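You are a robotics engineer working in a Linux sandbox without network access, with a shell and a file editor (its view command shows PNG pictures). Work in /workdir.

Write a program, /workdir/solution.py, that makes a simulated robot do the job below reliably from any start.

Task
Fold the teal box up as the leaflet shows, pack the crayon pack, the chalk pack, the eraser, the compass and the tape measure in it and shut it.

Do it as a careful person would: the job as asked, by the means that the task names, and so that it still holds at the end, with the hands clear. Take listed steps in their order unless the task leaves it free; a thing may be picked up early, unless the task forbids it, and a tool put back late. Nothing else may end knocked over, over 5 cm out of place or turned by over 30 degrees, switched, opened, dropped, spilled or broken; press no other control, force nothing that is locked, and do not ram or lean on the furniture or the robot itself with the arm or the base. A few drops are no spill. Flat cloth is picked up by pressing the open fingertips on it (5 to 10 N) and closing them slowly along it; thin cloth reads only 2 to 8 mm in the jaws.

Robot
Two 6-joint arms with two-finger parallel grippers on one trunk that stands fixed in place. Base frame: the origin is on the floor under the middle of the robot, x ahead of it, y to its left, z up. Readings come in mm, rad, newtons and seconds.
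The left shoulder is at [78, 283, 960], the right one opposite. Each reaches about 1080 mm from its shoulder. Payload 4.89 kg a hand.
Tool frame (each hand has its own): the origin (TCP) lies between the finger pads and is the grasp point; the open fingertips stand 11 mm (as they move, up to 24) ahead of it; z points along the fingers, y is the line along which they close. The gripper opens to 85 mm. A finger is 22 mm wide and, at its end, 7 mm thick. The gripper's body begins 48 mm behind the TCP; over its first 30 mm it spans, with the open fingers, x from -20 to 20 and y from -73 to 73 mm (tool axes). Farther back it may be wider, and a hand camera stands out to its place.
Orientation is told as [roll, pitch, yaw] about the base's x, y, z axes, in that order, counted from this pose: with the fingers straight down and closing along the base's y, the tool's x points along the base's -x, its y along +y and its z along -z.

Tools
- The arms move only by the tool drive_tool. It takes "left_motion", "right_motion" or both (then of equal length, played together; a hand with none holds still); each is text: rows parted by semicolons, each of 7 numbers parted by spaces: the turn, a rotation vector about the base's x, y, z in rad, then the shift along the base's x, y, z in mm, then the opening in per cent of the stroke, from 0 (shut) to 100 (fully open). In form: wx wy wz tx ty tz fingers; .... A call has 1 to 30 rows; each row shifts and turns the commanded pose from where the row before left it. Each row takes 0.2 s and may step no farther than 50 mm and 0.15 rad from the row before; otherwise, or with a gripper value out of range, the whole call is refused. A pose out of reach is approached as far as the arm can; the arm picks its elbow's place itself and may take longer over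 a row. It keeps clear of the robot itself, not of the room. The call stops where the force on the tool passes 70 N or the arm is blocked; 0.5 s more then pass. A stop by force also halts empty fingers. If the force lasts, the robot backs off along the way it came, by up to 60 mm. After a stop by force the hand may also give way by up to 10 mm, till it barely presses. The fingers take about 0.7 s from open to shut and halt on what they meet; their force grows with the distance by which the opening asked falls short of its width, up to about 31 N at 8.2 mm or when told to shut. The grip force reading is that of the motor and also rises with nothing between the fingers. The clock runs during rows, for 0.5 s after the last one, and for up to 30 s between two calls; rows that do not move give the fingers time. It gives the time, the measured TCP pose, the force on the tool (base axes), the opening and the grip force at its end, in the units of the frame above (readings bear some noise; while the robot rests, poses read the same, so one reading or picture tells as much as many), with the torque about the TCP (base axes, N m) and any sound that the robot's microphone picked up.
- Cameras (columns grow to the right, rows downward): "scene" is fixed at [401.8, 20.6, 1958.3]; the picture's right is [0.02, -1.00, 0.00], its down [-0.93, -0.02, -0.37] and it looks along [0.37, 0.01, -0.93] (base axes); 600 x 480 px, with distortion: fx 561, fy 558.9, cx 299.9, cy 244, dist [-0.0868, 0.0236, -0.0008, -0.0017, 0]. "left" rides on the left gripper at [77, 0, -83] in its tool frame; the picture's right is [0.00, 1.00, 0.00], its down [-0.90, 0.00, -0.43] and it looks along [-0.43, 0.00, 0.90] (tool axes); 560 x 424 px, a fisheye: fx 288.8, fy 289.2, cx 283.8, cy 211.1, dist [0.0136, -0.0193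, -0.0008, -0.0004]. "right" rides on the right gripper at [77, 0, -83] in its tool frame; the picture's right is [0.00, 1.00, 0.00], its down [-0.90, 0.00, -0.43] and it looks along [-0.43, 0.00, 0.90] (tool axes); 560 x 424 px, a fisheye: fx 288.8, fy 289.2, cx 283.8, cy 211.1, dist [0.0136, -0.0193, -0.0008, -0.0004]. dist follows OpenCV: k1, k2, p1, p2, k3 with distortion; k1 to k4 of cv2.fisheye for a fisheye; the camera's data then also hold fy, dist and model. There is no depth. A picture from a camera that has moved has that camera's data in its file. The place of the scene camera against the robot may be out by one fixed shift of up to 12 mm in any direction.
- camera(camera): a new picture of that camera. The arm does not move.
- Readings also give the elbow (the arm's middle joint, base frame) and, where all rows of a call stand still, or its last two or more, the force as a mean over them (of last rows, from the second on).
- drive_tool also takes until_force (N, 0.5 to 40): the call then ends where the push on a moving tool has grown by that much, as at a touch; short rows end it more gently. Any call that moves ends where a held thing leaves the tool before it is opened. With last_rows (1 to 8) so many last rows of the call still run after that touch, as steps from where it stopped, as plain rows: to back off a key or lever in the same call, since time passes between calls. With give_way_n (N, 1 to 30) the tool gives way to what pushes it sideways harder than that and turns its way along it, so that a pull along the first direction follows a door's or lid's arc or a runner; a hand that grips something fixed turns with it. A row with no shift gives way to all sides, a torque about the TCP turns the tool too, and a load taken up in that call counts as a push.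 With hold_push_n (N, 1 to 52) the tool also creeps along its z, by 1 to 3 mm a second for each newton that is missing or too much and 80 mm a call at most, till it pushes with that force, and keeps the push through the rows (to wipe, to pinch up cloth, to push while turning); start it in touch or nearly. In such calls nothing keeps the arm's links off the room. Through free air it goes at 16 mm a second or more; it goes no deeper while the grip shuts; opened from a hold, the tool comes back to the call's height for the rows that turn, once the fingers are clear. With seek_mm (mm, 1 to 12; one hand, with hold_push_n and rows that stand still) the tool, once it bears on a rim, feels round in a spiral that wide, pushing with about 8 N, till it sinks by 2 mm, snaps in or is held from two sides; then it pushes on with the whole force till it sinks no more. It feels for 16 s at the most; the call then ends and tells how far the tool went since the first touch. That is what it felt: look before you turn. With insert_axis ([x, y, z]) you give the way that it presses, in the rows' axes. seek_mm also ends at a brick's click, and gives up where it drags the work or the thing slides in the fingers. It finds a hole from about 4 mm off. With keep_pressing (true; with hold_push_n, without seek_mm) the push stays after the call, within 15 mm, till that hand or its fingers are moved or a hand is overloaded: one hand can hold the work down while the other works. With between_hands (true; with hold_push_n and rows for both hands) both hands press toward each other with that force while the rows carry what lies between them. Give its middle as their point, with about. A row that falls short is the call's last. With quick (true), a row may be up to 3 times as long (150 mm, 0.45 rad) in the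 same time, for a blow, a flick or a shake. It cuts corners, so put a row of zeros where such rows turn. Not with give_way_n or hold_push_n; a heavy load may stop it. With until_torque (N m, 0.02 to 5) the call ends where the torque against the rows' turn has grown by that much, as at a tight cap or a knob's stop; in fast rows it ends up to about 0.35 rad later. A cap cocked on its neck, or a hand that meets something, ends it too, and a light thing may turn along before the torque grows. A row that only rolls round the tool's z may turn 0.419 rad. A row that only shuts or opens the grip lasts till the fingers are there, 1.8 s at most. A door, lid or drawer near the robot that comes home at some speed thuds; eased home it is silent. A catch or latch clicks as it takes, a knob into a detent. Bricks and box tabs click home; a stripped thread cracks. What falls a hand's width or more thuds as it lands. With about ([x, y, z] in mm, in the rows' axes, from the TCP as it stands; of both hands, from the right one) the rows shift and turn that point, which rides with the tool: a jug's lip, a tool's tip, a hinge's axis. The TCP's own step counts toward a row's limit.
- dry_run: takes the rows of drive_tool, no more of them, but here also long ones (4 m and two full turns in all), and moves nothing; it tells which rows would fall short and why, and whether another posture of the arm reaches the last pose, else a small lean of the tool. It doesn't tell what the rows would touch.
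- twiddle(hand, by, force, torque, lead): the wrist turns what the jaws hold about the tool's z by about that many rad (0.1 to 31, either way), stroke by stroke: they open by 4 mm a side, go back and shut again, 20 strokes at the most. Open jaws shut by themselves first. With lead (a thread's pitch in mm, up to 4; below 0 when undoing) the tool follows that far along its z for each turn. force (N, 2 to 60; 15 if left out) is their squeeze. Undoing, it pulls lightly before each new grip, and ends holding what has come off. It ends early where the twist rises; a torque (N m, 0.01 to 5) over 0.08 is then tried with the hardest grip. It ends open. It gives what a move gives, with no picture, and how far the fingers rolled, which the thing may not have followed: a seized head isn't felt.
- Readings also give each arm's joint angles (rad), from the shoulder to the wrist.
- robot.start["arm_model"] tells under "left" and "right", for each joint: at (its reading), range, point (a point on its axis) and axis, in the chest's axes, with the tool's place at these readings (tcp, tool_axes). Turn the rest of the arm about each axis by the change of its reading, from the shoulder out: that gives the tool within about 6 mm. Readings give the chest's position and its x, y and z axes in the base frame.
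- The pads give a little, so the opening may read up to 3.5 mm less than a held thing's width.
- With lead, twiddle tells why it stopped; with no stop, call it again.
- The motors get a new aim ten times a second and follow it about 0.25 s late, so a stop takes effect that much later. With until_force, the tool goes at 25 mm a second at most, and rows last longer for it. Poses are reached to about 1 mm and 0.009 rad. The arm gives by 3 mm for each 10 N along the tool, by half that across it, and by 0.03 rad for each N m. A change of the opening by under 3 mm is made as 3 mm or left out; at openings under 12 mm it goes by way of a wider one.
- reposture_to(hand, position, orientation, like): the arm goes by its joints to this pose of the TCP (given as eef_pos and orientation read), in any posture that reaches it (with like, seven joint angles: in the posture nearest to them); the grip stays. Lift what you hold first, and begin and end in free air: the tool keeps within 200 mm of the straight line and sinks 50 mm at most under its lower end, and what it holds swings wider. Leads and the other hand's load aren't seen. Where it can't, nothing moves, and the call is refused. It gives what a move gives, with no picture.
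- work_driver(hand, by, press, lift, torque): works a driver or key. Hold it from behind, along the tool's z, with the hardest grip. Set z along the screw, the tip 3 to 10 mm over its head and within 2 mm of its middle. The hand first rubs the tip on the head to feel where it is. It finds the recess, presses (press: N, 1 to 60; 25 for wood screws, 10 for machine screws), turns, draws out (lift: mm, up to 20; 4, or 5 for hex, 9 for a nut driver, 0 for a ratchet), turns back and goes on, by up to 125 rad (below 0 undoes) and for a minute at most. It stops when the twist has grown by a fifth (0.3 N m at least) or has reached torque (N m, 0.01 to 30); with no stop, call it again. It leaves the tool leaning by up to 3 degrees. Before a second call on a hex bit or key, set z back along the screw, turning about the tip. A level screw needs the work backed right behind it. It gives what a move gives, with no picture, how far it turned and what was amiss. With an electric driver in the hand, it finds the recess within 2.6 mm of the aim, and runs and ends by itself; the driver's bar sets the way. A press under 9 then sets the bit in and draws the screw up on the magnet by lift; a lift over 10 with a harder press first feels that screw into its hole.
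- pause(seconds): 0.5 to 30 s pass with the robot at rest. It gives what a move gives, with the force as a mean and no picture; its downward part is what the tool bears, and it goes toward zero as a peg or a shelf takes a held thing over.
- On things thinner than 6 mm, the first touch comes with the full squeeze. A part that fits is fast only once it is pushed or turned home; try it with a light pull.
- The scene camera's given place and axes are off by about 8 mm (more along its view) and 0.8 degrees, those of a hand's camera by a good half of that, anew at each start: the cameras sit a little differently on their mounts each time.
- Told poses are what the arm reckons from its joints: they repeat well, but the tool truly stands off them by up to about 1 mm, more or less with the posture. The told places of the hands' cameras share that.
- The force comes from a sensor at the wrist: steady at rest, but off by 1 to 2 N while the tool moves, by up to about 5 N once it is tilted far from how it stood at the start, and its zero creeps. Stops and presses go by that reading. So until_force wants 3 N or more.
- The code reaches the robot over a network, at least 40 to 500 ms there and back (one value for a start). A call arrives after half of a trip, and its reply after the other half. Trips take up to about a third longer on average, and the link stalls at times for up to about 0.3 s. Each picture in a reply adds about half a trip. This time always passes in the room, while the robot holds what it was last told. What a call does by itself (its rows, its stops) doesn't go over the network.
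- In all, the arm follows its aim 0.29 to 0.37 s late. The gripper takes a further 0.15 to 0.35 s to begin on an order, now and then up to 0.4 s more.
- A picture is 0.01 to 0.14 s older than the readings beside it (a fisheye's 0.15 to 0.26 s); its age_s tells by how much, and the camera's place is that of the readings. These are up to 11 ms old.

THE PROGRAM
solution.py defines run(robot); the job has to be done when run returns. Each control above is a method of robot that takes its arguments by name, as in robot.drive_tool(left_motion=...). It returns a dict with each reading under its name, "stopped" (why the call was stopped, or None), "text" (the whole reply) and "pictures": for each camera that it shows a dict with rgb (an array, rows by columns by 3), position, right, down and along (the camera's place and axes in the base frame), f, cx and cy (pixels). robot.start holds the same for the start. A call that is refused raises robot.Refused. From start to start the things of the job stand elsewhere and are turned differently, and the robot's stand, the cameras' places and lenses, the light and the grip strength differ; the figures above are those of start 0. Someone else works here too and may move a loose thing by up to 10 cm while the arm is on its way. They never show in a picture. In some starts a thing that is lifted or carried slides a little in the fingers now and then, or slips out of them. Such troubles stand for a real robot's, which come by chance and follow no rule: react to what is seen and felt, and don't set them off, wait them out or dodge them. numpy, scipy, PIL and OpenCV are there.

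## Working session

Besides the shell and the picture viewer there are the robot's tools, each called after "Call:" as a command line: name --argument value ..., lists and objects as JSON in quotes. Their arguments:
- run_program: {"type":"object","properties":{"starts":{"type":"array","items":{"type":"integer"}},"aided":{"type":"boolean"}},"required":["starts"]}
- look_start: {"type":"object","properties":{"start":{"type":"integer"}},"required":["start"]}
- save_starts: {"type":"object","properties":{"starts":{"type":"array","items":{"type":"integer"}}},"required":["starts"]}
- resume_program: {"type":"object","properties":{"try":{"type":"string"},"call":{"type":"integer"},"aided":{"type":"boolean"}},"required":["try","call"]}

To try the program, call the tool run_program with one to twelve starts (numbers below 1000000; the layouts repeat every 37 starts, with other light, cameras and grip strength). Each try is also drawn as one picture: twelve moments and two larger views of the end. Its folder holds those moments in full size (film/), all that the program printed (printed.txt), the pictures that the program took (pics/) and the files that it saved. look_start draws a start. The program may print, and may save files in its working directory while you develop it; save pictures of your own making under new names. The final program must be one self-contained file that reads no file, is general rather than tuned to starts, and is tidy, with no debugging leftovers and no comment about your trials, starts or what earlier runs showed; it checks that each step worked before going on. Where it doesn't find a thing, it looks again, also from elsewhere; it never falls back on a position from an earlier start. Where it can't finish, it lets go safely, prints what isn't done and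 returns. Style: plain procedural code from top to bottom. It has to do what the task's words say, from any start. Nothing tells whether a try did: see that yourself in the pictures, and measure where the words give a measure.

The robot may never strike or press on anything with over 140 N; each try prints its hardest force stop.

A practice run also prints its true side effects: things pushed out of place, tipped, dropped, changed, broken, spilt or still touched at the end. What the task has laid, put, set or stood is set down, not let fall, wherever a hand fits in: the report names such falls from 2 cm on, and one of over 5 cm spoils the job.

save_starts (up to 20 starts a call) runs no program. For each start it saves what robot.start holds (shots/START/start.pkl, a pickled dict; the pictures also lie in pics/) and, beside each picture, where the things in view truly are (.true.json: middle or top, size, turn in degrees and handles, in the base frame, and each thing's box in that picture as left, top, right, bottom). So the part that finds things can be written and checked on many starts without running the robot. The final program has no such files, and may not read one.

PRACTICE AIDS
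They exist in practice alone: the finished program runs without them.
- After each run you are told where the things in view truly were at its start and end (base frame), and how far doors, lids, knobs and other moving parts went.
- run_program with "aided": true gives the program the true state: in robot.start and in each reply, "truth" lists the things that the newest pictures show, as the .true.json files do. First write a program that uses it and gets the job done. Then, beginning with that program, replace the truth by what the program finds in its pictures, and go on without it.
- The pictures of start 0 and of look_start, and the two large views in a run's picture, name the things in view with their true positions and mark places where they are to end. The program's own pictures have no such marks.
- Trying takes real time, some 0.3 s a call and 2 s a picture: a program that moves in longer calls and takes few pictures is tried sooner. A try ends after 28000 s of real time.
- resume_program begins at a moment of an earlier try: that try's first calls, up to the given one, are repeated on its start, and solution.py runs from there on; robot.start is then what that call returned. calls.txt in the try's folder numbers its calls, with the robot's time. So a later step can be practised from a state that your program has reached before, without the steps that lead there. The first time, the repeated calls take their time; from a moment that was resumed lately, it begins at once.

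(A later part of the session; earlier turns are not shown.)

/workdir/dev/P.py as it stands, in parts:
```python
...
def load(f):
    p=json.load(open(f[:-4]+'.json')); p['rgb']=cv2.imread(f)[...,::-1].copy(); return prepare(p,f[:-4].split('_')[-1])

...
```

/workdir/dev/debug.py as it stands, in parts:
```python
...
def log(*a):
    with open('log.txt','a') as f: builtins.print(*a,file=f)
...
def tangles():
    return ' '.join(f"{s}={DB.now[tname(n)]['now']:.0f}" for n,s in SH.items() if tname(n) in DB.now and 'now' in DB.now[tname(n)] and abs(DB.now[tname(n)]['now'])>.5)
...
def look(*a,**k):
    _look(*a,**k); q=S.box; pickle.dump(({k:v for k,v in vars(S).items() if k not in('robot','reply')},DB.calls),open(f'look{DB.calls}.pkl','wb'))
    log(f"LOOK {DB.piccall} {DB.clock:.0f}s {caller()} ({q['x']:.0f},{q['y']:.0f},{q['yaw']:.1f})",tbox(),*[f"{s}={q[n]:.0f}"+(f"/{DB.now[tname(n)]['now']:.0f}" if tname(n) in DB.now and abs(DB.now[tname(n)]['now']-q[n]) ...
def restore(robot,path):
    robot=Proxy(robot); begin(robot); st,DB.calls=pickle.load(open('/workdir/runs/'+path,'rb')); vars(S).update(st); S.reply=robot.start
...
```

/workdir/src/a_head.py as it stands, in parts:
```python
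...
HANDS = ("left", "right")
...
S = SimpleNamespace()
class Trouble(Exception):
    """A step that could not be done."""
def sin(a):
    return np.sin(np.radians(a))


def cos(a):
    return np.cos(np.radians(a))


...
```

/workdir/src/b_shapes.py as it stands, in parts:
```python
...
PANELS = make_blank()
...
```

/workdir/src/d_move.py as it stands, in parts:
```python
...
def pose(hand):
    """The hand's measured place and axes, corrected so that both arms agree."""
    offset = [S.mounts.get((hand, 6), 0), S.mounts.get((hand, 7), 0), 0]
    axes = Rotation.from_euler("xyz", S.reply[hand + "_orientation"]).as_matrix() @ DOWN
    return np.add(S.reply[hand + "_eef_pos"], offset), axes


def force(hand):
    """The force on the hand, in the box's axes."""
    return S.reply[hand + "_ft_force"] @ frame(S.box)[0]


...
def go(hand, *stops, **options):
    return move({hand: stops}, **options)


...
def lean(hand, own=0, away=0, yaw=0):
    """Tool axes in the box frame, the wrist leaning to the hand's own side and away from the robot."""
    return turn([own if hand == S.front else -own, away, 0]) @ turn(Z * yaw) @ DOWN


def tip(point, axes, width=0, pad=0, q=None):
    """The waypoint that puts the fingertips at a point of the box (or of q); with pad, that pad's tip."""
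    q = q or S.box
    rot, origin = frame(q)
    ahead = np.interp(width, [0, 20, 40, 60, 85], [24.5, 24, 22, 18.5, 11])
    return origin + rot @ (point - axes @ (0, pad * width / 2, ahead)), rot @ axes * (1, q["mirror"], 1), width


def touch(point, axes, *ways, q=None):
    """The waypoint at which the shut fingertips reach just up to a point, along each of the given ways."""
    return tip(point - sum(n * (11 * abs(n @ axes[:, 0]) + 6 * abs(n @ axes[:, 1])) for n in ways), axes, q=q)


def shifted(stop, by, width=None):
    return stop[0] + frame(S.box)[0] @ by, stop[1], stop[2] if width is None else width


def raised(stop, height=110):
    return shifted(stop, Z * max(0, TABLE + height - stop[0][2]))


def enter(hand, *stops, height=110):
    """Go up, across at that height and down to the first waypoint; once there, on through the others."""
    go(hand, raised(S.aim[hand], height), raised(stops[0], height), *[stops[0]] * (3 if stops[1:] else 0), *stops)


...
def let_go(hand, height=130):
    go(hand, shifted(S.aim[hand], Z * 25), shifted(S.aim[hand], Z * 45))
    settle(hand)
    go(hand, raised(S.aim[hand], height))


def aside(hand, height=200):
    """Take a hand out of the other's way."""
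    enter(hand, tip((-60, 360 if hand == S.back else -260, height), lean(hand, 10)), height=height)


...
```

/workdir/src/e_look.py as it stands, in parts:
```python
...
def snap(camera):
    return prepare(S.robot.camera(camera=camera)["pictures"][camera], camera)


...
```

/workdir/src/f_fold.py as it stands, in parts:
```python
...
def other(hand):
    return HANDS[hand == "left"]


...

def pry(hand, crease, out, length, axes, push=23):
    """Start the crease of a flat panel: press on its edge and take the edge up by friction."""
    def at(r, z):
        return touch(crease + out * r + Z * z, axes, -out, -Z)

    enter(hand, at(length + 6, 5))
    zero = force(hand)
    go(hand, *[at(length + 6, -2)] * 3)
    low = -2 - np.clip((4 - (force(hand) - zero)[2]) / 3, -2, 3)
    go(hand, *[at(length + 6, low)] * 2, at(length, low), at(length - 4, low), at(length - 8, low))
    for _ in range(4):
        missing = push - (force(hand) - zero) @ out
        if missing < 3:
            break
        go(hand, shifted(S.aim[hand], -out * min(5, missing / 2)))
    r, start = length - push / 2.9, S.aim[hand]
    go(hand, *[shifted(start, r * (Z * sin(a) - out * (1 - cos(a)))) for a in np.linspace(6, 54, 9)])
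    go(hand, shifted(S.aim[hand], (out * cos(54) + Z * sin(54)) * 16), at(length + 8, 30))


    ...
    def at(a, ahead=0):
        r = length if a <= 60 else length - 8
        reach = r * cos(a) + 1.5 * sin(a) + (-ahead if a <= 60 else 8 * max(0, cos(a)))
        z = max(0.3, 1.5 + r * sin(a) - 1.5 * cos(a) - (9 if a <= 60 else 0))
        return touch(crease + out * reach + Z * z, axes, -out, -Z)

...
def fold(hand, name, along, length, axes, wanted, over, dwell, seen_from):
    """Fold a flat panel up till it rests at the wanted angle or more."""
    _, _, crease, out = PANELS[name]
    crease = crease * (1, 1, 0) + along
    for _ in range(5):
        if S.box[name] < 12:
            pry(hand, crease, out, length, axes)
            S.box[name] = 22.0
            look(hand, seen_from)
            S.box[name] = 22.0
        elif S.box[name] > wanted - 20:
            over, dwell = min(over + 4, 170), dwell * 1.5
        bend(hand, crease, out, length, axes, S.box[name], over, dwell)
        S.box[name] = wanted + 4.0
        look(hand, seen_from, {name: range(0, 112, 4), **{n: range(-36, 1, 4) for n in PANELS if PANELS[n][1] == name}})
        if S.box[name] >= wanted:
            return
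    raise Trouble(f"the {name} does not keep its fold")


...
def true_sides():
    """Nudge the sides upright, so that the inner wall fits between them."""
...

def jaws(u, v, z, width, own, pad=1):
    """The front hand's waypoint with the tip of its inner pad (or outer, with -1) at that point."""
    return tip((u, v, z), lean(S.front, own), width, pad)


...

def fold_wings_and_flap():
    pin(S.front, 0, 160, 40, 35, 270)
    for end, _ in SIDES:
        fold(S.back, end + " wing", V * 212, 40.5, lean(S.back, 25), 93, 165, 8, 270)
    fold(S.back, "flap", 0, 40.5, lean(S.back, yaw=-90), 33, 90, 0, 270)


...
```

```bash
cd /workdir && dev/l 051 20 "m" 200 | cut -c1-210 | sed -e 's/Fs=.*Nbe=[0-9]*//' ; echo; dev/l 047 0 "STAGE 2" 230 | sed -e 's/Fs=.*Nbe=[0-9]*//' | tail -50
```

```text
 m92 291s raise_front_wall:776 r[-0 -94 99] F[0 -1 0]  fw=78 top=6 in=22 d(-1.3,1.1,-0.4) 
 m93 294s roll_over:781 r[75 -79 79] F[-0 -1 6] o50 lF[-1 3 29]o0  fw=91 top=16 in=37 d(-1.3,1.1,-0.4) 
 m94 296s roll_over:787 r[75 -71 77] F[0 -1 7] o42 lF[-1 3 29]o0  fw=91 top=25 in=39 d(-1.3,1.1,-0.4) 
 m95 298s roll_over:787 r[75 -71 69] F[1 -1 6] o41 lF[-1 3 29]o0  fw=90 top=40 in=43 d(-1.3,1.1,-0.4) 
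 m96 299s roll_over:787 r[74 -71 62] F[1 -0 6] o40 lF[-1 3 29]o0  fw=90 top=55 in=43 d(-1.3,1.1,-0.4) 
 m97 301s roll_over:787 r[75 -71 58] F[0 -0 4] o36 lF[-1 3 29]o0  fw=90 top=69 in=40 d(-1.3,1.1,-0.4) 
 m98 302s roll_over:787 r[75 -70 55] F[-1 0 4] o31 lF[-1 3 29]o0  fw=89 top=81 in=40 d(-1.3,1.1,-0.4) 
 m100 306s roll_over:787 r[74 -71 53] F[-1 4 4] o27 lF[-1 2 29]o0  fw=87 top=89 in=47 d(-1.3,1.1,-0.4) 
 m100 306s roll_over:787 r[74 -71 53] F[-1 4 4] o27 lF[-1 2 29]o0  fw=87 top=89 in=47 d(-1.3,1.1,-0.4) 
 m102 310s roll_over:787 r[75 -72 51] F[-0 3 4] o22 lF[-1 2 29]o0  fw=88 top=96 in=52 d(-1.3,1.1,-0.4) 
 m102 310s roll_over:787 r[75 -72 51] F[-0 3 4] o22 lF[-1 2 29]o0  fw=88 top=96 in=52 d(-1.3,1.1,-0.4) 
 m103 311s roll_over:787 r[75 -71 50] F[1 5 4] o17 lF[-1 2 29]o0  fw=89 top=97 in=62 d(-1.3,1.1,-0.4) 
 m104 313s press_home:793 r[75 -70 51] F[-1 11 16] o17 lF[0 1 28]o0  fw=89 top=97 in=62 d(-1.3,1.1,-0.4) 
 m105 314s let_go:420 l[-2 56 54] F[0 0 0]  fw=89 top=97 in=62 d(0.3,-2.1,-0.4) 
 m106 316s let_go:422 l[-2 57 109] F[0 0 -0]  fw=89 top=97 in=62 d(0.3,-2.1,-0.4) 
 m107 318s press_home:797 l[-55 -68 87] F[0 0 0] rF[-0 5 16]o17  fw=89 top=96 in=63 d(0.3,-2.1,-0.4) 
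 m108 319s press_home:801 l[-55 -68 78] F[0 0 0] rF[-2 4 18]o17  fw=89 top=96 in=63 d(0.1,-3.1,0.6) 
 m109 320s press_home:801 l[-55 -67 76] F[0 0 -0] rF[-3 4 17]o17  fw=89 top=96 in=63 d(0.1,-3.1,0.6) 
 m110 320s press_home:801 l[-55 -67 74] F[0 0 2] rF[-1 4 15]o17  fw=89 top=96 in=63 d(0.1,-3.1,0.6) 
 m111 322s press_home:801 l[-55 -67 74] F[-0 1 7] rF[-1 3 16]o17  fw=89 top=96 in=63 d(0.1,-3.1,0.6) 
 m112 322s press_home:801 l[-55 -67 74] F[-1 1 13] rF[-0 4 15]o17  fw=89 top=96 in=63 d(0.1,-3.1,0.6) 
 m113 323s press_home:801 l[-55 -67 73] F[-2 3 18] rF[-0 3 15]o17  fw=89 top=96 in=63 d(0.1,-3.1,0.6) 
 m114 326s press_home:802 r[76 -73 51] F[-1 2 1] o23 lF[-2 1 18]o0  fw=89 top=97 in=53 d(0.1,-3.1,-0.4) 
 m115 328s press_home:805 l[-56 -68 79] F[0 0 -0] rF[0 1 2]o23  fw=88 top=95 in=52 d(1.0,-4.2,-0.4) 
 m116 330s press_home:806 r[77 -73 51] F[-0 0 3] o17 lF[0 0 -0]o0  fw=89 top=96 in=63 d(1.1,-3.2,0.6) 
 m117 331s press_home:801 l[-55 -68 79] F[0 0 -0] rF[-1 0 3]o17  fw=89 top=96 in=63 d(1.1,-3.2,0.6) 
 m118 332s press_home:801 l[-56 -68 76] F[0 0 -0] rF[0 0 1]o17  fw=89 top=96 in=64 d(1.1,-3.2,0.6) 
 m119 333s press_home:801 l[-56 -68 74] F[0 0 2] rF[0 0 2]o17  fw=89 top=96 in=64 d(1.1,-3.2,0.6) 
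 m120 334s press_home:801 l[-56 -68 74] F[-0 -1 6] rF[0 -0 2]o17  fw=89 top=96 in=64 d(1.1,-3.2,0.6) 
 m121 335s press_home:801 l[-56 -68 74] F[-1 1 11] rF[1 -0 1]o17  fw=89 top=96 in=64 d(1.1,-3.2,0.6) 
 m122 336s press_home:801 l[-56 -68 74] F[-2 2 17] rF[1 -0 0]o17  fw=89 top=96 in=64 d(1.1,-3.2,0.6) 
 m123 337s press_home:802 r[76 -72 51] F[0 2 1] o22 lF[-2 0 17]o0  fw=89 top=97 in=52 d(1.1,-3.2,-0.4) 
 m124 339s press_home:805 l[-55 -67 79] F[0 0 -0] rF[0 0 0]o23  fw=88 top=95 in=52 d(1.9,-5.3,-0.4) 
 m125 342s press_home:806 r[76 -73 51] F[1 0 0] o17 lF[0 0 -0]o0  fw=89 top=96 in=63 d(1.3,-2.2,-0.4) 
 m126 343s press_home:801 l[-55 -67 79] F[0 0 -0] rF[0 0 0]o17  fw=89 top=96 in=63 d(1.3,-2.2,-0.4) 
 m127 344s press_home:801 l[-55 -67 76] F[0 0 0] rF[0 -0 0]o17  fw=89 top=96 in=63 d(0.3,-2.1,-0.4) 
 m128 345s press_home:801 l[-55 -67 74] F[0 -0 2] rF[0 0 -0]o17  fw=89 top=96 in=63 d(0.3,-2.1,-0.4) 
 m129 346s press_home:801 l[-55 -67 74] F[-0 1 6] rF[1 0 -0]o17  fw=89 top=96 in=63 d(0.3,-2.1,-0.4) 
 m130 347s press_home:801 l[-55 -67 74] F[-1 2 12] rF[1 -0 -0]o17  fw=89 top=96 in=63 d(0.3,-2.1,-0.4) 
 m131 348s press_home:801 l[-55 -67 74] F[-3 3 17] rF[2 0 -0]o17  fw=89 top=96 in=63 d(0.3,-2.1,-0.4) 
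 m132 350s press_home:802 r[75 -72 52] F[1 2 1] o22 lF[-2 1 17]o0  fw=89 top=97 in=51 d(1.1,-3.2,-0.4) 
 m133 350s press_home:805 l[-55 -68 78] F[0 0 -0] rF[-0 1 2]o22  fw=88 top=96 in=52 d(1.1,-3.2,-0.4) 
 m134 352s press_home:806 r[75 -73 52] F[-0 0 2] o17 lF[0 0 -0]o0  fw=89 top=96 in=63 d(1.3,-2.2,-0.4) 
 m135 354s press_home:807 r[75 -73 51] F[0 0 0] o60 lF[0 0 -0]o0  fw=83 top=79 in=45 d(1.0,-4.2,-0.4) 
 m136 355s let_go:420 l[-55 -68 123] F[1 0 -0]  fw=83 top=78 in=45 d(1.0,-4.2,-0.4) 
 m137 356s let_go:422 l[-56 -68 130] F[0 -0 -0]  fw=83 top=78 in=45 d(1.0,-4.2,-0.4) 
 m138 357s press_home:809 r[74 -76 127] F[-0 0 -1] o60 lF[0 0 -0]o0  fw=52 top=57 in=36 d(1.1,-3.2,-0.4) 
 m139 361s aside:427 l[-60 364 225] F[0 -0 0] Fs=88 Ns=90 Ffe=88 Nfe=89 Fbe=85 fw=52 top=57 in=36 d(1.1,-3.2,-0.4) 
Fs=88 Ns=90 Ffe=88 Nfe=89 Fbe=85 fw=52 top=57 in=36

STAGE 2 call 94 260s rolling the front wall over
 m95 264s true_sides:738 r[126 -15 109] F[-0 1 -1]  d(0.7,1.5,-0.2) 
 m96 268s true_sides:738 r[-125 -14 109] F[-0 1 -1]  d(0.7,1.5,-0.2) 
 m97 271s true_sides:740 r[-17 -63 239] F[-0 0 -1]  d(0.7,1.5,-0.2) 
LOOK 98 271s true_sides:740 (776,-14,-0.8) d(0.4,1.4,-0.2) /87
 m99 275s pry:628 r[-0 -194 30] F[-0 1 0]  top=1 d(0.4,1.4,-0.2) 
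 m100 276s pry:630 r[-0 -194 23] F[0 0 1]  top=1 d(0.4,1.4,-0.2) 
 m101 278s pry:632 r[0 -187 23] F[0 -15 4]  top=1 d(0.3,2.4,-0.2) 
 m102 280s pry:637 r[0 -185 23] F[0 -17 3]  top=1 d(1.3,3.5,-0.2) 
 m103 282s pry:639 r[0 -166 55] F[-0 -7 3]  top=13 in=42 d(1.3,4.5,-0.2) 
 m104 283s pry:640 r[-0 -196 54] F[-0 0 -0]  in=17 d(1.3,4.5,-0.2) 
 m105 285s raise_front_wall:754 r[-0 -196 110] F[-0 0 -0]  in=17 d(1.3,4.5,-0.2) 
 m106 288s raise_front_wall:755 r[-17 -93 239] F[-0 0 -1]  d(1.3,4.5,-0.2) 
LOOK 107 288s raise_front_wall:755 (776,-12,-0.9) d(0.6,1.8,-0.1) /87 in=15
 m109 299s raise_front_wall:761 r[0 -93 100] F[-0 -0 -1]  fw=78 top=6 in=25 d(0.6,1.8,-0.1) 
 m111 309s roll_over:772 r[75 -70 47] F[-3 3 7] o16  fw=90 top=34 in=128 d(0.6,0.8,-0.1) 
 m112 310s let_go:411 l[-2 57 54] F[-0 -1 -1]  fw=90 top=38 in=126 d(1.6,0.8,-0.1) 
 m113 312s let_go:413 l[-2 57 109] F[-0 -1 -1]  fw=90 top=40 in=126 d(1.6,0.8,-0.1) 
 m114 314s press_home:779 l[-54 -69 86] F[-0 -0 0]  fw=90 top=42 in=125 d(1.6,0.8,-0.1) 
 m116 318s press_home:781 l[-55 -71 78] F[-0 -0 1]  fw=90 top=65 in=108 d(1.6,-0.2,-0.1) 
 m116 318s press_home:781 l[-55 -71 78] F[-0 -0 1]  fw=90 top=65 in=108 d(1.6,-0.2,-0.1) 
 m117 320s press_home:784 r[76 -75 43] F[2 1 -0] o9  fw=90 top=70 in=110 d(1.6,-0.2,-0.1) 
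 m118 322s press_home:784 r[76 -75 44] F[-0 1 -0] o22  fw=90 top=81 in=98 d(1.6,-0.2,-0.1) heard: click, click
 m119 324s press_home:787 r[76 -74 44] F[-0 0 0] o59  fw=90 top=81 in=98 d(2.6,-0.2,-0.1) 
 m120 326s let_go:411 l[-55 -71 109] F[-0 -0 -0]  fw=90 top=81 in=98 d(2.6,-0.2,-0.1) 
 m121 327s let_go:413 l[-55 -71 129] F[-1 -1 -0]  fw=90 top=81 in=98 d(2.6,-0.2,-0.1) 
 m122 329s press_home:789 r[76 -74 130] F[0 1 -0] o59  fw=90 top=81 in=98 d(2.6,-0.2,-0.1) 
 m123 332s aside:418 l[-60 364 224] F[-0 -1 0] Fs=89 Ns=89 Ffe=90 Nfe=90 Fbe=86 fw=90 top=81 in=98 d(2.6,-0.2,-0.1) 
 m124 335s fold_front:799 r[-16 -64 239] F[-0 0 -1]  fw=90 top=81 in=98 d(2.6,-0.2,-0.1) 
LOOK 125 335s fold_front:799 (778,-13,-0.6) d(1.0,1.1,-0.4) /87 fw=91/90 top=91/81 in=89/98
END call 125 335s  fw=90 top=81 in=98
```

```bash
cd /workdir && python3 - <<'E'
import re
s=open('src/f_fold.py').read()
a=s.index('def jaws(u'); b=s.index('def fold_wings_and_flap')
new='''def crease_front():
    """Fold the inner wall over while the front wall lies flat, so that this crease is the softer one; start the next."""
    axes = lean(S.front, yaw=90)
    fold(S.front, "inner wall", 0, 45, axes, 55, 128, 2, -90)
    for _ in range(4):
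        pry(S.front, np.array([0, -78.2, 0]), -V, 56.3, axes, 18, 30)
        S.box["front wall"] = 25.0
        look(S.front, -90, {"front wall": range(0, 50, 4)})
        if S.box["front wall"] > 10:
            return
    raise Trouble("the front wall could not be lifted")


def jaws(v, z, width, own):
    """The front hand's waypoint near the front wall's far end, with the tip of its outer pad at v and z."""
    return tip((75, v, z), lean(S.front, own), width, -1)


def roll_over():
    """Raise the front wall with the outer finger; curl the inner wall over the ears and down with the other."""
    enter(S.front, jaws(-142, 14, 70, 40), *[jaws(-78.2 - 42 * cos(a) - 1.5 * sin(a), 1.5 + 42 * sin(a), 70, 40)
                                             for a in (17, 30, 45, 60, 75, 89, 89)], height=130)
    for width in (63, 56, 49, 43, 38, 33, 28, 23, 18, 14):
        stop = jaws(-80, np.interp(width, [14, 23, 33, 49], [20, 28, 31, 44]), width, np.interp(width, [14, 41], [0, 40]))
        go(S.front, (*S.aim[S.front][:2], width), stop, stop)


def press_home():
    """Pinch the rolled wall square with one hand and press on its top with the other, till the tabs click."""
    pinch = jaws(-79.7, 19, 9, 0)[:2]
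    go(S.front, *[(*pinch, 0)] * 3)
    let_go(S.back, 110)
    over = touch((-50, -69.5, 56), lean(S.back, 19, -14), -Z, V)
    go(S.back, shifted(over, Z * 30), over)
    S.clicks = 0
    for _ in range(3):
        for depth in range(5, 35, 4):
            go(S.back, shifted(over, -Z * depth))
            if force(S.back)[2] > 32:
                break
        go(S.front, *[(*pinch, 16)] * 3)
        if S.clicks >= 2:
            break
        go(S.back, over)
        go(S.front, *[(*pinch, 0)] * 3)
    go(S.front, *[(*pinch, 60)] * 2)
    let_go(S.back)
    go(S.front, raised(S.aim[S.front], 130))
    aside(S.back)


def fold_front():
    true_sides()
    crease_front()
    roll_over()
    press_home()
    S.box.update({"front wall": 89.0, "wall top": 91.0, "inner wall": 89.0, "far front ear": 89.0, "near front ear": 89.0})
    look(S.front, -60, {"front wall": range(30, 95, 6)})
    if S.clicks < 2 or S.box["front wall"] < 85:
        raise Trouble("the tabs are not in their slots")


'''
s=s[:a]+new+s[b:]
s=s.replace('def pry(hand, crease, out, length, axes, push=23):','def pry(hand, crease, out, length, axes, push=23, room=6):')
s=s.replace('''    enter(hand, at(length + 6, 5))
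''','''    enter(hand, at(length + room, 5), at(length + 6, 5))
''')
s=s.replace('''**{n: range(-36, 1, 4) for n in PANELS if PANELS[n][1] == name}})''','''**{n: range(-36, 1, 4) for n in ears}})''')
s=s.replace('''    crease = crease * (1, 1, 0) + along
''','''    crease, ears = crease * (1, 1, 0) + along, [n for n in PANELS if PANELS[n][1] == name and "ear" in n.split()]
''')
open('src/f_fold.py','w').write(s)
E
cat > dev/extra.py <<'E'
TRACE=('roll_over','press_home','bend'); SPLIT=False
def run(robot):
    pos=list(robot.start['pictures'].values())[0]['position']
    for name,n in (('049_start20',103),('049_start31',96),('049_start1',95),('047_start0',107)):
        f=pickle.load(open(f'/workdir/runs/{name}/fit_{n:03d}.pkl','rb'))
        if len(f)<6 or np.allclose(f[5][0],pos,atol=.3): break
    log('STAGE',name)
    restore(robot,name+'/stage2.pkl'); S.box={**dict.fromkeys(PANELS,0.),**f[2]}
    S.aim={h:(*pose(h),0) for h in HANDS}
    crease_front(); roll_over(); press_home()
    snap(S.front); log(tangles())
E
dev/b 2; grep LOOK runs/049_start{20,31,1}/log.txt | grep start_inner | cut -c1-200
```

```text
(no output)
```

Call:
resume_program --try "049_start20" --call 103 --aided true

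```text
start 20: the program ran to its end; ended at 399 s after 73 calls; force stops 0; side effects: none; picture: runs/052_start20/film.png
truly, at the start (base frame, mm): teal box middle [773.0, 2.0, 741.0], turned 6.0 degrees; crayon pack middle [793.0, 480.0, 749.0], turned -132.0 degrees; teal box inside top [773.0, 4.0, 743.0], turned 6.0 degrees; chalk pack middle [739.0, 342.0, 750.0], turned 17.0 degrees; eraser middle [844.0, -263.0, 748.0], turned 102.0 degrees; compass middle [914.0, -237.0, 748.0], turned -104.0 degrees; tape measure middle [891.0, -418.0, 749.0], turned 46.0 degrees; teal box left lid wing middle [637.0, 188.0, 741.0], turned to 0.0 degrees (shut 90.0, open 0.0); teal box left front ear middle [659.0, -113.0, 741.0], turned to -0.0 degrees (shut 90.0, open 0.0); teal box left back ear middle [637.0, 89.0, 741.0], turned to 0.0 degrees (shut 90.0, open 0.0); teal box inner wall middle [789.0, -152.0, 741.0], turned to -0.0 degrees (shut 90.0, open 0.0); teal box left side middle [648.0, -11.0, 741.0], turned to 0.0 degrees (shut 90.0, open 0.0); teal box lid middle [752.0, 198.0, 741.0], turned to 0.0 degrees (shut 90.0, open 0.0); teal box wall top middle [787.0, -125.0, 741.0], turned to -0.0 degrees (shut 90.0, open 0.0); teal box lid flap middle [742.0, 288.0, 741.0], turned to 0.0 degrees (shut 90.0, open 0.0); teal box back wall middle [762.0, 103.0, 741.0], turned to -0.0 degrees (shut 90.0, open 0.0)
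truly, at the end (base frame, mm): teal box middle [759.0, 12.0, 742.0], turned 8.0 degrees; crayon pack middle [793.0, 480.0, 749.0], turned -132.0 degrees; teal box inside top [759.0, 14.0, 743.0], turned 8.0 degrees; chalk pack middle [739.0, 343.0, 750.0], turned 16.0 degrees; eraser middle [844.0, -263.0, 748.0], turned 102.0 degrees; compass middle [914.0, -237.0, 748.0], turned -104.0 degrees; tape measure middle [891.0, -418.0, 749.0], turned 46.0 degrees; teal box inner wall middle [774.0, -91.0, 802.0], turned to 67.3 degrees (shut 90.0, open 0.0); teal box right front ear middle [842.0, -51.0, 766.0], turned to 88.1 degrees (shut 90.0, open 0.0); teal box wall top middle [775.0, -99.0, 778.0], turned to 3.1 degrees (shut 90.0, open 0.0); teal box front wall middle [772.0, -81.0, 759.0], turned to 45.3 degrees (shut 90.0, open 0.0); teal box right side middle [861.0, 26.0, 766.0], turned to 88.1 degrees (shut 90.0, open 0.0); teal box left front ear middle [698.0, -71.0, 765.0], turned to 88.9 degrees (shut 90.0, open 0.0); teal box right back ear middle [824.0, 98.0, 766.0], turned to 84.7 degrees (shut 90.0, open 0.0); teal box left side middle [659.0, -2.0, 766.0], turned to 91.2 degrees (shut 90.0, open 0.0); teal box back wall middle [745.0, 112.0, 742.0], turned to -0.0 degrees (shut 90.0, open 0.0)
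truly, parts that move: teal box left lid wing turns from 90 (shut) to 0 (open) degrees: 0 at the start, 0 to 0 on the way, 0 at the end; teal box left front ear turns from 90 (shut) to 0 (open) degrees: -0 at the start, -0 to 90.6 on the way, 88.9 at the end; teal box left back ear turns from 90 (shut) to 0 (open) degrees: 0 at the start, 0 to 86.2 on the way, 86 at the end; teal box inner wall turns from 90 (shut) to 0 (open) degrees: -0 at the start, -0 to 115.8 on the way, 67.3 at the end; teal box left side turns from 90 (shut) to 0 (open) degrees: 0 at the start, 0 to 91.2 on the way, 91.2 at the end; teal box lid turns from 90 (shut) to 0 (open) degrees: 0 at the start, -0.3 to 0 on the way, -0.3 at the end; teal box wall top turns from 90 (shut) to 0 (open) degrees: -0 at the start, -1.9 to 14.4 on the way, 3.1 at the end; teal box lid flap turns from 90 (shut) to 0 (open) degrees: 0 at the start, 0 to 0 on the way, 0 at the end
```

```bash
cd /workdir && dev/l 052 20 "STAGE" 230 | sed -e 's/Fs=.*Nbe=[0-9]*//' | grep -v "look\|fold:"  | head -48
```

```text
STAGE 049_start20
 m92 290s bend:661 r[-0 -124 57] F[1 -4 1] lF[-2 4 30]o0  fw=6 top=14 in=107 d(-1.2,2.1,-0.4) 
 m94 295s bend:663 r[-1 -185 109] F[-0 0 -0] lF[-1 4 29]o0  fw=1 top=3 in=59 d(-1.3,1.1,-0.4) 
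 m97 304s pry:637 r[-1 -152 31] F[-0 -2 5]  top=3 in=75 d(-0.6,1.6,-0.4) 
 m98 305s pry:639 r[-1 -153 31] F[-4 -5 16]  in=76 d(-0.6,1.6,-0.4) 
 m99 307s pry:641 r[-1 -142 32] F[-7 -13 16]  in=90 d(-0.6,1.6,-0.4) 
 m100 308s pry:646 r[-0 -141 32] F[-6 -20 16]  in=91 d(-0.5,2.6,-0.4) 
 m101 310s pry:648 r[-1 -114 65] F[0 -2 -0]  fw=9 top=10 in=112 d(-0.5,2.6,-0.4) 
 m102 312s pry:649 r[-1 -153 54] F[-0 0 -0]  fw=2 top=3 in=70 d(-0.5,2.6,-0.4) 
 m103 315s crease_front:764 r[-18 -94 238] F[0 0 -0]  fw=2 d(-0.5,2.6,-0.4) 
LOOK 104 315s crease_front:764 (760,4,7.4) d(-0.6,1.9,-0.4) /86 fw=3 in=64
 m105 320s pry:637 r[0 -151 32] F[-1 -1 4]  top=3 in=77 d(-0.6,1.9,-0.4) 
 m106 322s pry:639 r[0 -151 23] F[-0 -0 3]  top=5 in=79 d(-0.6,1.9,-0.4) 
 m107 324s pry:641 r[0 -142 23] F[-1 -12 6]  top=6 in=89 d(-0.6,1.9,-0.4) 
 m108 324s pry:646 r[0 -142 23] F[-1 -19 5]  top=6 in=89 d(-0.6,1.9,-0.4) 
 m109 327s pry:648 r[0 -115 62] F[1 -4 1]  fw=58 top=4 in=62 d(0.5,2.7,-0.4) 
 m110 328s pry:649 r[0 -153 54] F[0 0 -0]  fw=25 top=3 in=62 d(0.5,2.7,-0.4) 
 m111 332s crease_front:764 r[-16 -95 239] F[0 0 -0]  fw=25 d(0.5,2.7,-0.4) 
LOOK 112 332s crease_front:764 (760,5,7.4) d(0.5,1.9,-0.4) /86 fw=28/25 in=63
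 m113 337s roll_over:777 r[75 -64 78] F[-0 -3 0] o71 lF[-1 5 29]o0  fw=82 top=3 in=62 d(0.5,1.9,-0.4) 
 m114 338s roll_over:781 r[75 -67 77] F[-0 -1 -1] o63 lF[-1 5 29]o0  fw=85 top=3 in=62 d(0.5,1.9,-0.4) 
 m115 340s roll_over:781 r[74 -71 76] F[-1 -1 -0] o56 lF[-1 5 29]o0  fw=84 top=3 in=62 d(0.5,1.9,-0.4) 
 m116 343s roll_over:781 r[74 -75 75] F[-1 -4 0] o54 lF[-0 5 30]o0  fw=79 top=-2 in=74 d(0.5,1.9,-0.4) 
 m117 345s roll_over:781 r[75 -80 73] F[-4 -7 8] o53 lF[-0 5 29]o0  fw=73 top=-2 in=81 d(0.5,1.9,-0.4) 
 m118 346s roll_over:781 r[75 -80 69] F[-5 -8 9] o51 lF[0 5 29]o0  fw=69 top=-1 in=93 d(0.5,1.9,0.6) 
 m119 348s roll_over:781 r[75 -79 61] F[-2 -9 4] o48 lF[-0 5 29]o0  fw=65 top=4 in=107 d(0.5,1.9,0.6) 
 m120 350s roll_over:781 r[75 -75 58] F[0 -2 3] o46 lF[-0 4 29]o0  fw=67 top=4 in=114 d(0.5,1.9,0.6) 
 m121 351s roll_over:781 r[75 -72 56] F[1 2 5] o46 lF[-0 5 29]o0  fw=69 top=4 in=116 d(0.5,1.9,0.6) 
 m122 352s roll_over:781 r[75 -71 53] F[1 4 7] o48 lF[-0 5 29]o0  fw=69 top=6 in=115 d(0.5,1.9,0.6) 
 m123 354s roll_over:781 r[75 -70 51] F[-0 4 11] o49 lF[0 4 29]o0  fw=70 top=6 in=114 d(0.5,1.9,0.6) 
 m124 355s press_home:787 r[75 -70 50] F[-1 7 13] o49 lF[0 4 29]o0  fw=69 top=6 in=114 d(0.4,0.9,0.6) 
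 m125 356s let_go:420 l[-2 55 53] F[-0 0 -0]  fw=69 top=6 in=114 bw=-1 d(0.4,0.9,0.6) 
 m126 358s let_go:422 l[-2 55 110] F[0 0 -0]  fw=69 top=6 in=114 bw=-1 d(0.3,-0.1,0.6) 
 m127 359s press_home:790 l[-55 -68 83] F[0 -0 -0] rF[-1 3 12]o49  fw=69 top=6 in=114 d(0.3,-0.1,0.6) 
 m128 360s press_home:794 l[-55 -68 78] F[0 -0 0] rF[-1 2 12]o49  fw=69 top=6 in=114 d(0.3,-0.1,0.6) 
 m129 361s press_home:794 l[-56 -68 75] F[0 0 1] rF[-1 3 12]o49  fw=69 top=6 in=114 d(0.3,-0.1,0.6) 
 m130 362s press_home:794 l[-56 -68 75] F[-2 1 8] rF[0 3 11]o49  fw=69 top=6 in=114 d(0.3,-0.1,0.6) 
 m131 363s press_home:794 l[-56 -68 74] F[-3 3 14] rF[0 2 11]o49  fw=69 top=6 in=114 d(0.3,-0.1,0.6) 
 m132 364s press_home:794 l[-56 -68 74] F[-5 4 21] rF[1 2 10]o49  fw=69 top=6 in=114 d(0.3,-0.1,0.6) 
 m133 365s press_home:794 l[-56 -68 74] F[-4 4 28] rF[1 2 10]o49  fw=69 top=6 in=114 d(0.3,-0.1,0.6) 
 m134 366s press_home:794 l[-56 -68 74] F[-5 5 35] rF[2 2 9]o49  fw=69 top=6 in=114 d(0.3,-0.1,0.6) 
 m135 367s press_home:797 r[76 -73 49] F[-0 0 1] o49 lF[-5 4 35]o0  fw=69 top=6 in=114 d(0.3,-0.1,0.6) 
 m136 368s press_home:800 l[-55 -67 83] F[0 0 -0] rF[-0 0 1]o49  fw=69 top=6 in=114 d(1.1,-1.2,0.6) 
 m137 370s press_home:801 r[77 -73 49] F[-0 0 2] o49 lF[0 0 -0]o0  fw=69 top=6 in=114 d(1.1,-1.2,0.6) 
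 m138 371s press_home:794 l[-55 -68 78] F[0 0 -0] rF[-0 0 2]o49  fw=69 top=6 in=114 d(1.1,-1.2,0.6) 
 m139 372s press_home:794 l[-55 -68 75] F[1 -0 2] rF[0 0 2]o49  fw=69 top=7 in=114 d(1.1,-1.2,0.6) 
 m140 372s press_home:794 l[-55 -68 74] F[-0 0 9] rF[1 1 2]o49  fw=69 top=7 in=114 d(1.1,-1.2,0.6) 
 m141 373s press_home:794 l[-55 -68 74] F[-1 1 14] rF[1 0 1]o49  fw=69 top=7 in=114 d(1.1,-1.2,0.6) 
```

```bash
cd /workdir && python3 - <<'E'
s=open('src/f_fold.py').read()
s=s.replace('''    axes = lean(S.front, yaw=90)
    fold(S.front, "inner wall", 0, 45, axes, 55, 128, 2, -90)
''','''    fold(S.front, "inner wall", 0, 45, lean(S.front, yaw=90), 64, 150, 2, -90)
''')
s=s.replace('''-V, 56.3, axes, 18, 30)''','''-V, 56.3, lean(S.front, 15, yaw=90), 18, 25)''')
a=s.index('    enter(S.front, jaws(-142'); b=s.index('def press_home')
s=s[:a]+'''    rise = [jaws(-78.2 - 43 * cos(a) - 1.5 * sin(a), 1.5 + 43 * sin(a), 70, 38 + a / 10) for a in (17, 30, 45, 60, 75, 94, 94)]
    enter(S.front, jaws(-142, 14, 70, 40), *rise, height=130)
    for width, own, z in ((62, 47, 44), (54, 47, 44), (47, 47, 44), (41, 44, 39), (37, 38, 35), (33, 30, 31),
                          (28, 22, 29), (23, 14, 28), (18, 7, 24), (14, 0, 20)):
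        stop = jaws(-80 + own / 15, z, width, own)
        go(S.front, (*S.aim[S.front][:2], width), stop, stop)


'''+s[b:]
open('src/f_fold.py','w').write(s)
E
dev/b 2
```

```text
(no output)
```

Call:
resume_program --try "049_start20" --call 103 --aided true

```text
start 20: the program ran to its end; ended at 408 s after 72 calls; force stops 0; side effects: none; picture: runs/053_start20/film.png
truly, at the start (base frame, mm): teal box middle [773.0, 2.0, 741.0], turned 6.0 degrees; crayon pack middle [793.0, 480.0, 749.0], turned -132.0 degrees; teal box inside top [773.0, 4.0, 743.0], turned 6.0 degrees; chalk pack middle [739.0, 342.0, 750.0], turned 17.0 degrees; eraser middle [844.0, -263.0, 748.0], turned 102.0 degrees; compass middle [914.0, -237.0, 748.0], turned -104.0 degrees; tape measure middle [891.0, -418.0, 749.0], turned 46.0 degrees; teal box left lid wing middle [637.0, 188.0, 741.0], turned to 0.0 degrees (shut 90.0, open 0.0); teal box left front ear middle [659.0, -113.0, 741.0], turned to -0.0 degrees (shut 90.0, open 0.0); teal box left back ear middle [637.0, 89.0, 741.0], turned to 0.0 degrees (shut 90.0, open 0.0); teal box inner wall middle [789.0, -152.0, 741.0], turned to -0.0 degrees (shut 90.0, open 0.0); teal box left side middle [648.0, -11.0, 741.0], turned to 0.0 degrees (shut 90.0, open 0.0); teal box lid middle [752.0, 198.0, 741.0], turned to 0.0 degrees (shut 90.0, open 0.0); teal box wall top middle [787.0, -125.0, 741.0], turned to -0.0 degrees (shut 90.0, open 0.0); teal box lid flap middle [742.0, 288.0, 741.0], turned to 0.0 degrees (shut 90.0, open 0.0); teal box back wall middle [762.0, 103.0, 741.0], turned to -0.0 degrees (shut 90.0, open 0.0)
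truly, at the end (base frame, mm): teal box middle [760.0, -3.0, 742.0], turned 7.0 degrees; crayon pack middle [793.0, 480.0, 749.0], turned -132.0 degrees; teal box inside top [759.0, -1.0, 743.0], turned 7.0 degrees; chalk pack middle [739.0, 342.0, 750.0], turned 17.0 degrees; eraser middle [844.0, -263.0, 748.0], turned 102.0 degrees; compass middle [914.0, -237.0, 748.0], turned -104.0 degrees; tape measure middle [891.0, -418.0, 749.0], turned 46.0 degrees; teal box right front ear middle [841.0, -68.0, 766.0], turned to 87.4 degrees (shut 90.0, open 0.0); teal box inner wall middle [770.0, -84.0, 789.0], turned to 82.8 degrees (shut 90.0, open 0.0); teal box wall top middle [773.0, -108.0, 783.0], turned to 37.8 degrees (shut 90.0, open 0.0); teal box right side middle [861.0, 10.0, 766.0], turned to 88.7 degrees (shut 90.0, open 0.0); teal box front wall middle [771.0, -93.0, 761.0], turned to 52.5 degrees (shut 90.0, open 0.0); teal box right back ear middle [825.0, 82.0, 766.0], turned to 84.6 degrees (shut 90.0, open 0.0); teal box left front ear middle [698.0, -85.0, 765.0], turned to 89.5 degrees (shut 90.0, open 0.0); teal box left side middle [660.0, -15.0, 766.0], turned to 91.5 degrees (shut 90.0, open 0.0); teal box back wall middle [747.0, 97.0, 742.0], turned to -0.0 degrees (shut 90.0, open 0.0)
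truly, parts that move: teal box left lid wing turns from 90 (shut) to 0 (open) degrees: 0 at the start, 0 to 0 on the way, 0 at the end; teal box left front ear turns from 90 (shut) to 0 (open) degrees: -0 at the start, -0 to 90.6 on the way, 89.5 at the end; teal box left back ear turns from 90 (shut) to 0 (open) degrees: 0 at the start, 0 to 86.2 on the way, 85.9 at the end; teal box inner wall turns from 90 (shut) to 0 (open) degrees: -0 at the start, -0 to 139.9 on the way, 82.8 at the end; teal box left side turns from 90 (shut) to 0 (open) degrees: 0 at the start, 0 to 91.5 on the way, 91.5 at the end; teal box lid turns from 90 (shut) to 0 (open) degrees: 0 at the start, -0.3 to 0 on the way, -0.3 at the end; teal box wall top turns from 90 (shut) to 0 (open) degrees: -0 at the start, -0 to 70.1 on the way, 37.8 at the end; teal box lid flap turns from 90 (shut) to 0 (open) degrees: 0 at the start, 0 to 0 on the way, 0 at the end
```

```bash
cd /workdir && dev/l 053 20 "STAGE" 230 | sed -e 's/Fs=.*Nbe=[0-9]*//; s/ d(.*)//' | grep -v "look\|fold:"  | head -48
```

```text
STAGE 049_start20
 m92 290s bend:661 r[-0 -114 47] F[0 -3 1] lF[-2 4 30]o0  fw=3 top=12 in=133 
 m94 295s bend:663 r[-1 -185 110] F[-0 0 -1] lF[-1 4 29]o0  fw=1 top=3 in=75 
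 m97 304s pry:637 r[-1 -157 32] F[0 -0 0]  fw=1 top=3 in=75 
 m98 305s pry:639 r[-1 -157 25] F[-2 0 3]  fw=1 top=3 in=75 
 m99 307s pry:641 r[-1 -148 25] F[-0 -11 3]  fw=1 top=3 in=79 
 m100 308s pry:646 r[-0 -147 25] F[-2 -16 3]  top=4 in=91 
 m101 310s pry:648 r[-0 -122 67] F[-1 -7 4]  fw=51 top=7 in=95 
 m102 312s pry:649 r[-0 -159 57] F[-0 0 0]  fw=22 top=3 in=75 
 m103 315s crease_front:763 r[-18 -94 238] F[0 0 -0]  fw=22 
LOOK 104 315s crease_front:763 (759,4,7.3) /86 fw=23 in=78
 m105 320s roll_over:777 r[75 -65 81] F[-1 -2 0] o71 lF[-1 4 29]o0  fw=87 top=3 in=75 
 m106 322s roll_over:781 r[75 -69 79] F[0 -1 0] o63 lF[-1 4 29]o0  fw=88 top=3 in=75 
 m107 324s roll_over:781 r[75 -73 77] F[-0 -1 -0] o54 lF[-1 4 30]o0  fw=88 top=3 in=75 
 m108 325s roll_over:781 r[75 -76 75] F[0 -1 1] o48 lF[-1 4 29]o0  fw=88 top=3 in=75 
 m109 327s roll_over:781 r[75 -78 69] F[-0 -1 0] o41 lF[-1 4 29]o0  fw=87 top=3 in=75 
 m110 329s roll_over:781 r[75 -76 64] F[-1 -0 0] o38 lF[-1 3 29]o0  fw=87 top=4 in=85 
 m111 330s roll_over:781 r[75 -75 59] F[0 -0 2] o31 lF[-1 3 29]o0  fw=88 top=6 in=106 
 m112 332s roll_over:781 r[75 -74 57] F[-1 -0 2] o26 lF[-0 2 29]o0  fw=87 top=8 in=119 
 m114 336s roll_over:781 r[75 -72 55] F[-0 6 3] o24 lF[-0 2 29]o0  fw=86 top=7 in=128 
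 m114 336s roll_over:781 r[75 -72 55] F[-0 6 3] o24 lF[-0 2 29]o0  fw=86 top=7 in=128 
 m124 352s roll_over:781 r[75 -71 50] F[-0 5 2] o19 lF[-0 0 29]o0  fw=90 top=10 in=140 
 m124 352s roll_over:781 r[75 -71 50] F[-0 5 2] o19 lF[-0 0 29]o0  fw=90 top=10 in=140 
 m124 352s roll_over:781 r[75 -71 50] F[-0 5 2] o19 lF[-0 0 29]o0  fw=90 top=10 in=140 
 m124 352s roll_over:781 r[75 -71 50] F[-0 5 2] o19 lF[-0 0 29]o0  fw=90 top=10 in=140 
 m124 352s roll_over:781 r[75 -71 50] F[-0 5 2] o19 lF[-0 0 29]o0  fw=90 top=10 in=140 
 m124 352s roll_over:781 r[75 -71 50] F[-0 5 2] o19 lF[-0 0 29]o0  fw=90 top=10 in=140 
 m124 352s roll_over:781 r[75 -71 50] F[-0 5 2] o19 lF[-0 0 29]o0  fw=90 top=10 in=140 
 m124 352s roll_over:781 r[75 -71 50] F[-0 5 2] o19 lF[-0 0 29]o0  fw=90 top=10 in=140 
 m124 352s roll_over:781 r[75 -71 50] F[-0 5 2] o19 lF[-0 0 29]o0  fw=90 top=10 in=140 
 m124 352s roll_over:781 r[75 -71 50] F[-0 5 2] o19 lF[-0 0 29]o0  fw=90 top=10 in=140 
 m125 355s roll_over:781 r[75 -70 49] F[-1 7 11] o17 lF[1 0 28]o0  fw=91 top=22 in=136 
 m126 356s press_home:787 r[75 -71 48] F[0 9 5] o15 lF[0 -0 29]o0  fw=91 top=31 in=133 
 m127 357s let_go:420 l[-2 56 54] F[0 0 -0]  fw=91 top=38 in=130 bw=-1 
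 m128 358s let_go:422 l[-1 56 110] F[0 0 0]  fw=91 top=43 in=128 
 m129 360s press_home:790 l[-55 -68 82] F[0 0 -0] rF[-0 1 6]o11  fw=91 top=47 in=126 
 m130 361s press_home:794 l[-55 -67 78] F[0 0 1] rF[-0 -0 5]o11  fw=91 top=49 in=125 
 m131 362s press_home:794 l[-55 -67 77] F[0 1 8] rF[-0 -0 4]o10  fw=91 top=52 in=124 
 m132 363s press_home:794 l[-55 -67 77] F[-1 2 13] rF[1 -1 4]o9  fw=91 top=55 in=122 
 m133 364s press_home:794 l[-55 -67 76] F[-2 3 19] rF[1 -1 3]o9  fw=91 top=58 in=121 
 m134 365s press_home:794 l[-55 -67 76] F[-3 6 26] rF[1 -2 2]o9  fw=90 top=59 in=120 
 m135 366s press_home:794 l[-55 -66 76] F[-5 5 33] rF[2 -2 2]o9  fw=90 top=60 in=120 
 m136 368s press_home:797 r[76 -77 44] F[0 0 0] o16 lF[-4 3 31]o0  fw=90 top=70 in=106 
 m137 370s press_home:800 l[-55 -67 82] F[0 0 -0] rF[0 0 -0]o16  fw=90 top=52 in=114 
 m138 373s press_home:801 r[76 -77 43] F[0 0 -0] o9 lF[0 0 -0]o0  fw=91 top=59 in=121 
 m139 374s press_home:794 l[-54 -67 77] F[0 0 1] rF[0 0 0]o9  fw=91 top=59 in=120 
 m140 375s press_home:794 l[-54 -67 77] F[-0 1 6] rF[0 0 -0]o9  fw=90 top=59 in=120 
 m141 376s press_home:794 l[-54 -67 76] F[-1 1 12] rF[1 -0 -0]o9  fw=90 top=59 in=120 
```

```bash
cd /workdir && python3 - <<'E'
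s=open('src/f_fold.py').read()
a=s.index('def press_home'); b=s.index('def fold_front')
s=s[:a]+'''def press_home():
    """Hold the rolled wall square between the jaws, and press on its top with the other hand till the tabs click."""
    def pinch(width, rows=3):
        go(S.front, *[(*jaws(-79.7, 11, 9, 0)[:2], width)] * rows)

    pinch(0)
    let_go(S.back, 110)
    over = touch((-50, -69.5, 56), lean(S.back, 19, -14), -Z, V)
    go(S.back, shifted(over, Z * 30), over)
    S.clicks = 0
    for width in (10, 9.3, 10.7):
        pinch(15)
        pinch(width)
        for depth in range(6, 35, 5):
            if S.clicks < 2 and force(S.back)[2] < 32:
                go(S.back, shifted(over, -Z * depth))
        if S.clicks >= 2:
            break
        go(S.back, over)
        pinch(0, 8)
    pinch(60)
    let_go(S.back)
    go(S.front, raised(S.aim[S.front], 130))
    aside(S.back)


'''+s[b:]
s=s.replace("(18, 7, 24), (14, 0, 20))","(18, 7, 22), (14, 0, 14))")
open('src/f_fold.py','w').write(s)
E
sed -i "s/TRACE=('roll_over','press_home','bend')/TRACE=('roll_over','press_home','pinch')/" dev/extra.py
cat > dev/l <<'E'
#!/bin/bash
# l RUN START [from-pattern] [width] : log without noise
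f=/workdir/runs/$1_start$2/log.txt
sed -n "/${3:-STAGE}/,\$p" $f | uniq | sed -e 's/  */ /g; s/\[ /[/g; s/ \]/]/g; s/ o0.0//g; s/\([0-9]\)\.[0-9]\([] ]\)/\1\2/g; s/\([0-9]\)\.\([] ]\)/\1\2/g; s/-0\([] ]\)/0\1/g' | cut -c1-${4:-170}
E
dev/b 2
```

```text
(no output)
```

Call:
resume_program --try "049_start20" --call 103 --aided true

```text
start 20: the program ran to its end; ended at 447 s after 94 calls; force stops 0; side effects: none; picture: runs/054_start20/film.png
truly, at the start (base frame, mm): teal box middle [773.0, 2.0, 741.0], turned 6.0 degrees; crayon pack middle [793.0, 480.0, 749.0], turned -132.0 degrees; teal box inside top [773.0, 4.0, 743.0], turned 6.0 degrees; chalk pack middle [739.0, 342.0, 750.0], turned 17.0 degrees; eraser middle [844.0, -263.0, 748.0], turned 102.0 degrees; compass middle [914.0, -237.0, 748.0], turned -104.0 degrees; tape measure middle [891.0, -418.0, 749.0], turned 46.0 degrees; teal box left lid wing middle [637.0, 188.0, 741.0], turned to 0.0 degrees (shut 90.0, open 0.0); teal box left front ear middle [659.0, -113.0, 741.0], turned to -0.0 degrees (shut 90.0, open 0.0); teal box left back ear middle [637.0, 89.0, 741.0], turned to 0.0 degrees (shut 90.0, open 0.0); teal box inner wall middle [789.0, -152.0, 741.0], turned to -0.0 degrees (shut 90.0, open 0.0); teal box left side middle [648.0, -11.0, 741.0], turned to 0.0 degrees (shut 90.0, open 0.0); teal box lid middle [752.0, 198.0, 741.0], turned to 0.0 degrees (shut 90.0, open 0.0); teal box wall top middle [787.0, -125.0, 741.0], turned to -0.0 degrees (shut 90.0, open 0.0); teal box lid flap middle [742.0, 288.0, 741.0], turned to 0.0 degrees (shut 90.0, open 0.0); teal box back wall middle [762.0, 103.0, 741.0], turned to -0.0 degrees (shut 90.0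, open 0.0)
truly, at the end (base frame, mm): teal box middle [760.0, 1.0, 742.0], turned 8.0 degrees; crayon pack middle [793.0, 480.0, 749.0], turned -132.0 degrees; teal box inside top [760.0, 2.0, 743.0], turned 8.0 degrees; chalk pack middle [739.0, 342.0, 750.0], turned 17.0 degrees; eraser middle [844.0, -263.0, 748.0], turned 102.0 degrees; compass middle [914.0, -237.0, 748.0], turned -104.0 degrees; tape measure middle [891.0, -418.0, 749.0], turned 46.0 degrees; teal box right front ear middle [842.0, -62.0, 766.0], turned to 89.6 degrees (shut 90.0, open 0.0); teal box wall top middle [770.0, -72.0, 790.0], turned to 80.3 degrees (shut 90.0, open 0.0); teal box inner wall middle [770.0, -68.0, 767.0], turned to 98.7 degrees (shut 90.0, open 0.0); teal box front wall middle [771.0, -75.0, 766.0], turned to 89.5 degrees (shut 90.0, open 0.0); teal box right side middle [861.0, 15.0, 766.0], turned to 88.8 degrees (shut 90.0, open 0.0); teal box left front ear middle [699.0, -82.0, 765.0], turned to 89.6 degrees (shut 90.0, open 0.0); teal box right back ear middle [824.0, 86.0, 766.0], turned to 84.6 degrees (shut 90.0, open 0.0); teal box left side middle [660.0, -13.0, 766.0], turned to 90.9 degrees (shut 90.0, open 0.0); teal box back wall middle [747.0, 101.0, 742.0], turned to -0.1 degrees (shut 90.0, open 0.0)
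truly, parts that move: teal box left lid wing turns from 90 (shut) to 0 (open) degrees: 0 at the start, 0 to 0 on the way, 0 at the end; teal box left front ear turns from 90 (shut) to 0 (open) degrees: -0 at the start, -0 to 90.6 on the way, 89.6 at the end; teal box left back ear turns from 90 (shut) to 0 (open) degrees: 0 at the start, 0 to 86.2 on the way, 85.9 at the end; teal box inner wall turns from 90 (shut) to 0 (open) degrees: -0 at the start, -0 to 139.7 on the way, 98.7 at the end; teal box left side turns from 90 (shut) to 0 (open) degrees: 0 at the start, 0 to 90.9 on the way, 90.9 at the end; teal box lid turns from 90 (shut) to 0 (open) degrees: 0 at the start, -0.3 to 0 on the way, -0.3 at the end; teal box wall top turns from 90 (shut) to 0 (open) degrees: -0 at the start, -0 to 81.9 on the way, 80.3 at the end; teal box lid flap turns from 90 (shut) to 0 (open) degrees: 0 at the start, 0 to 0 on the way, 0 at the end
```

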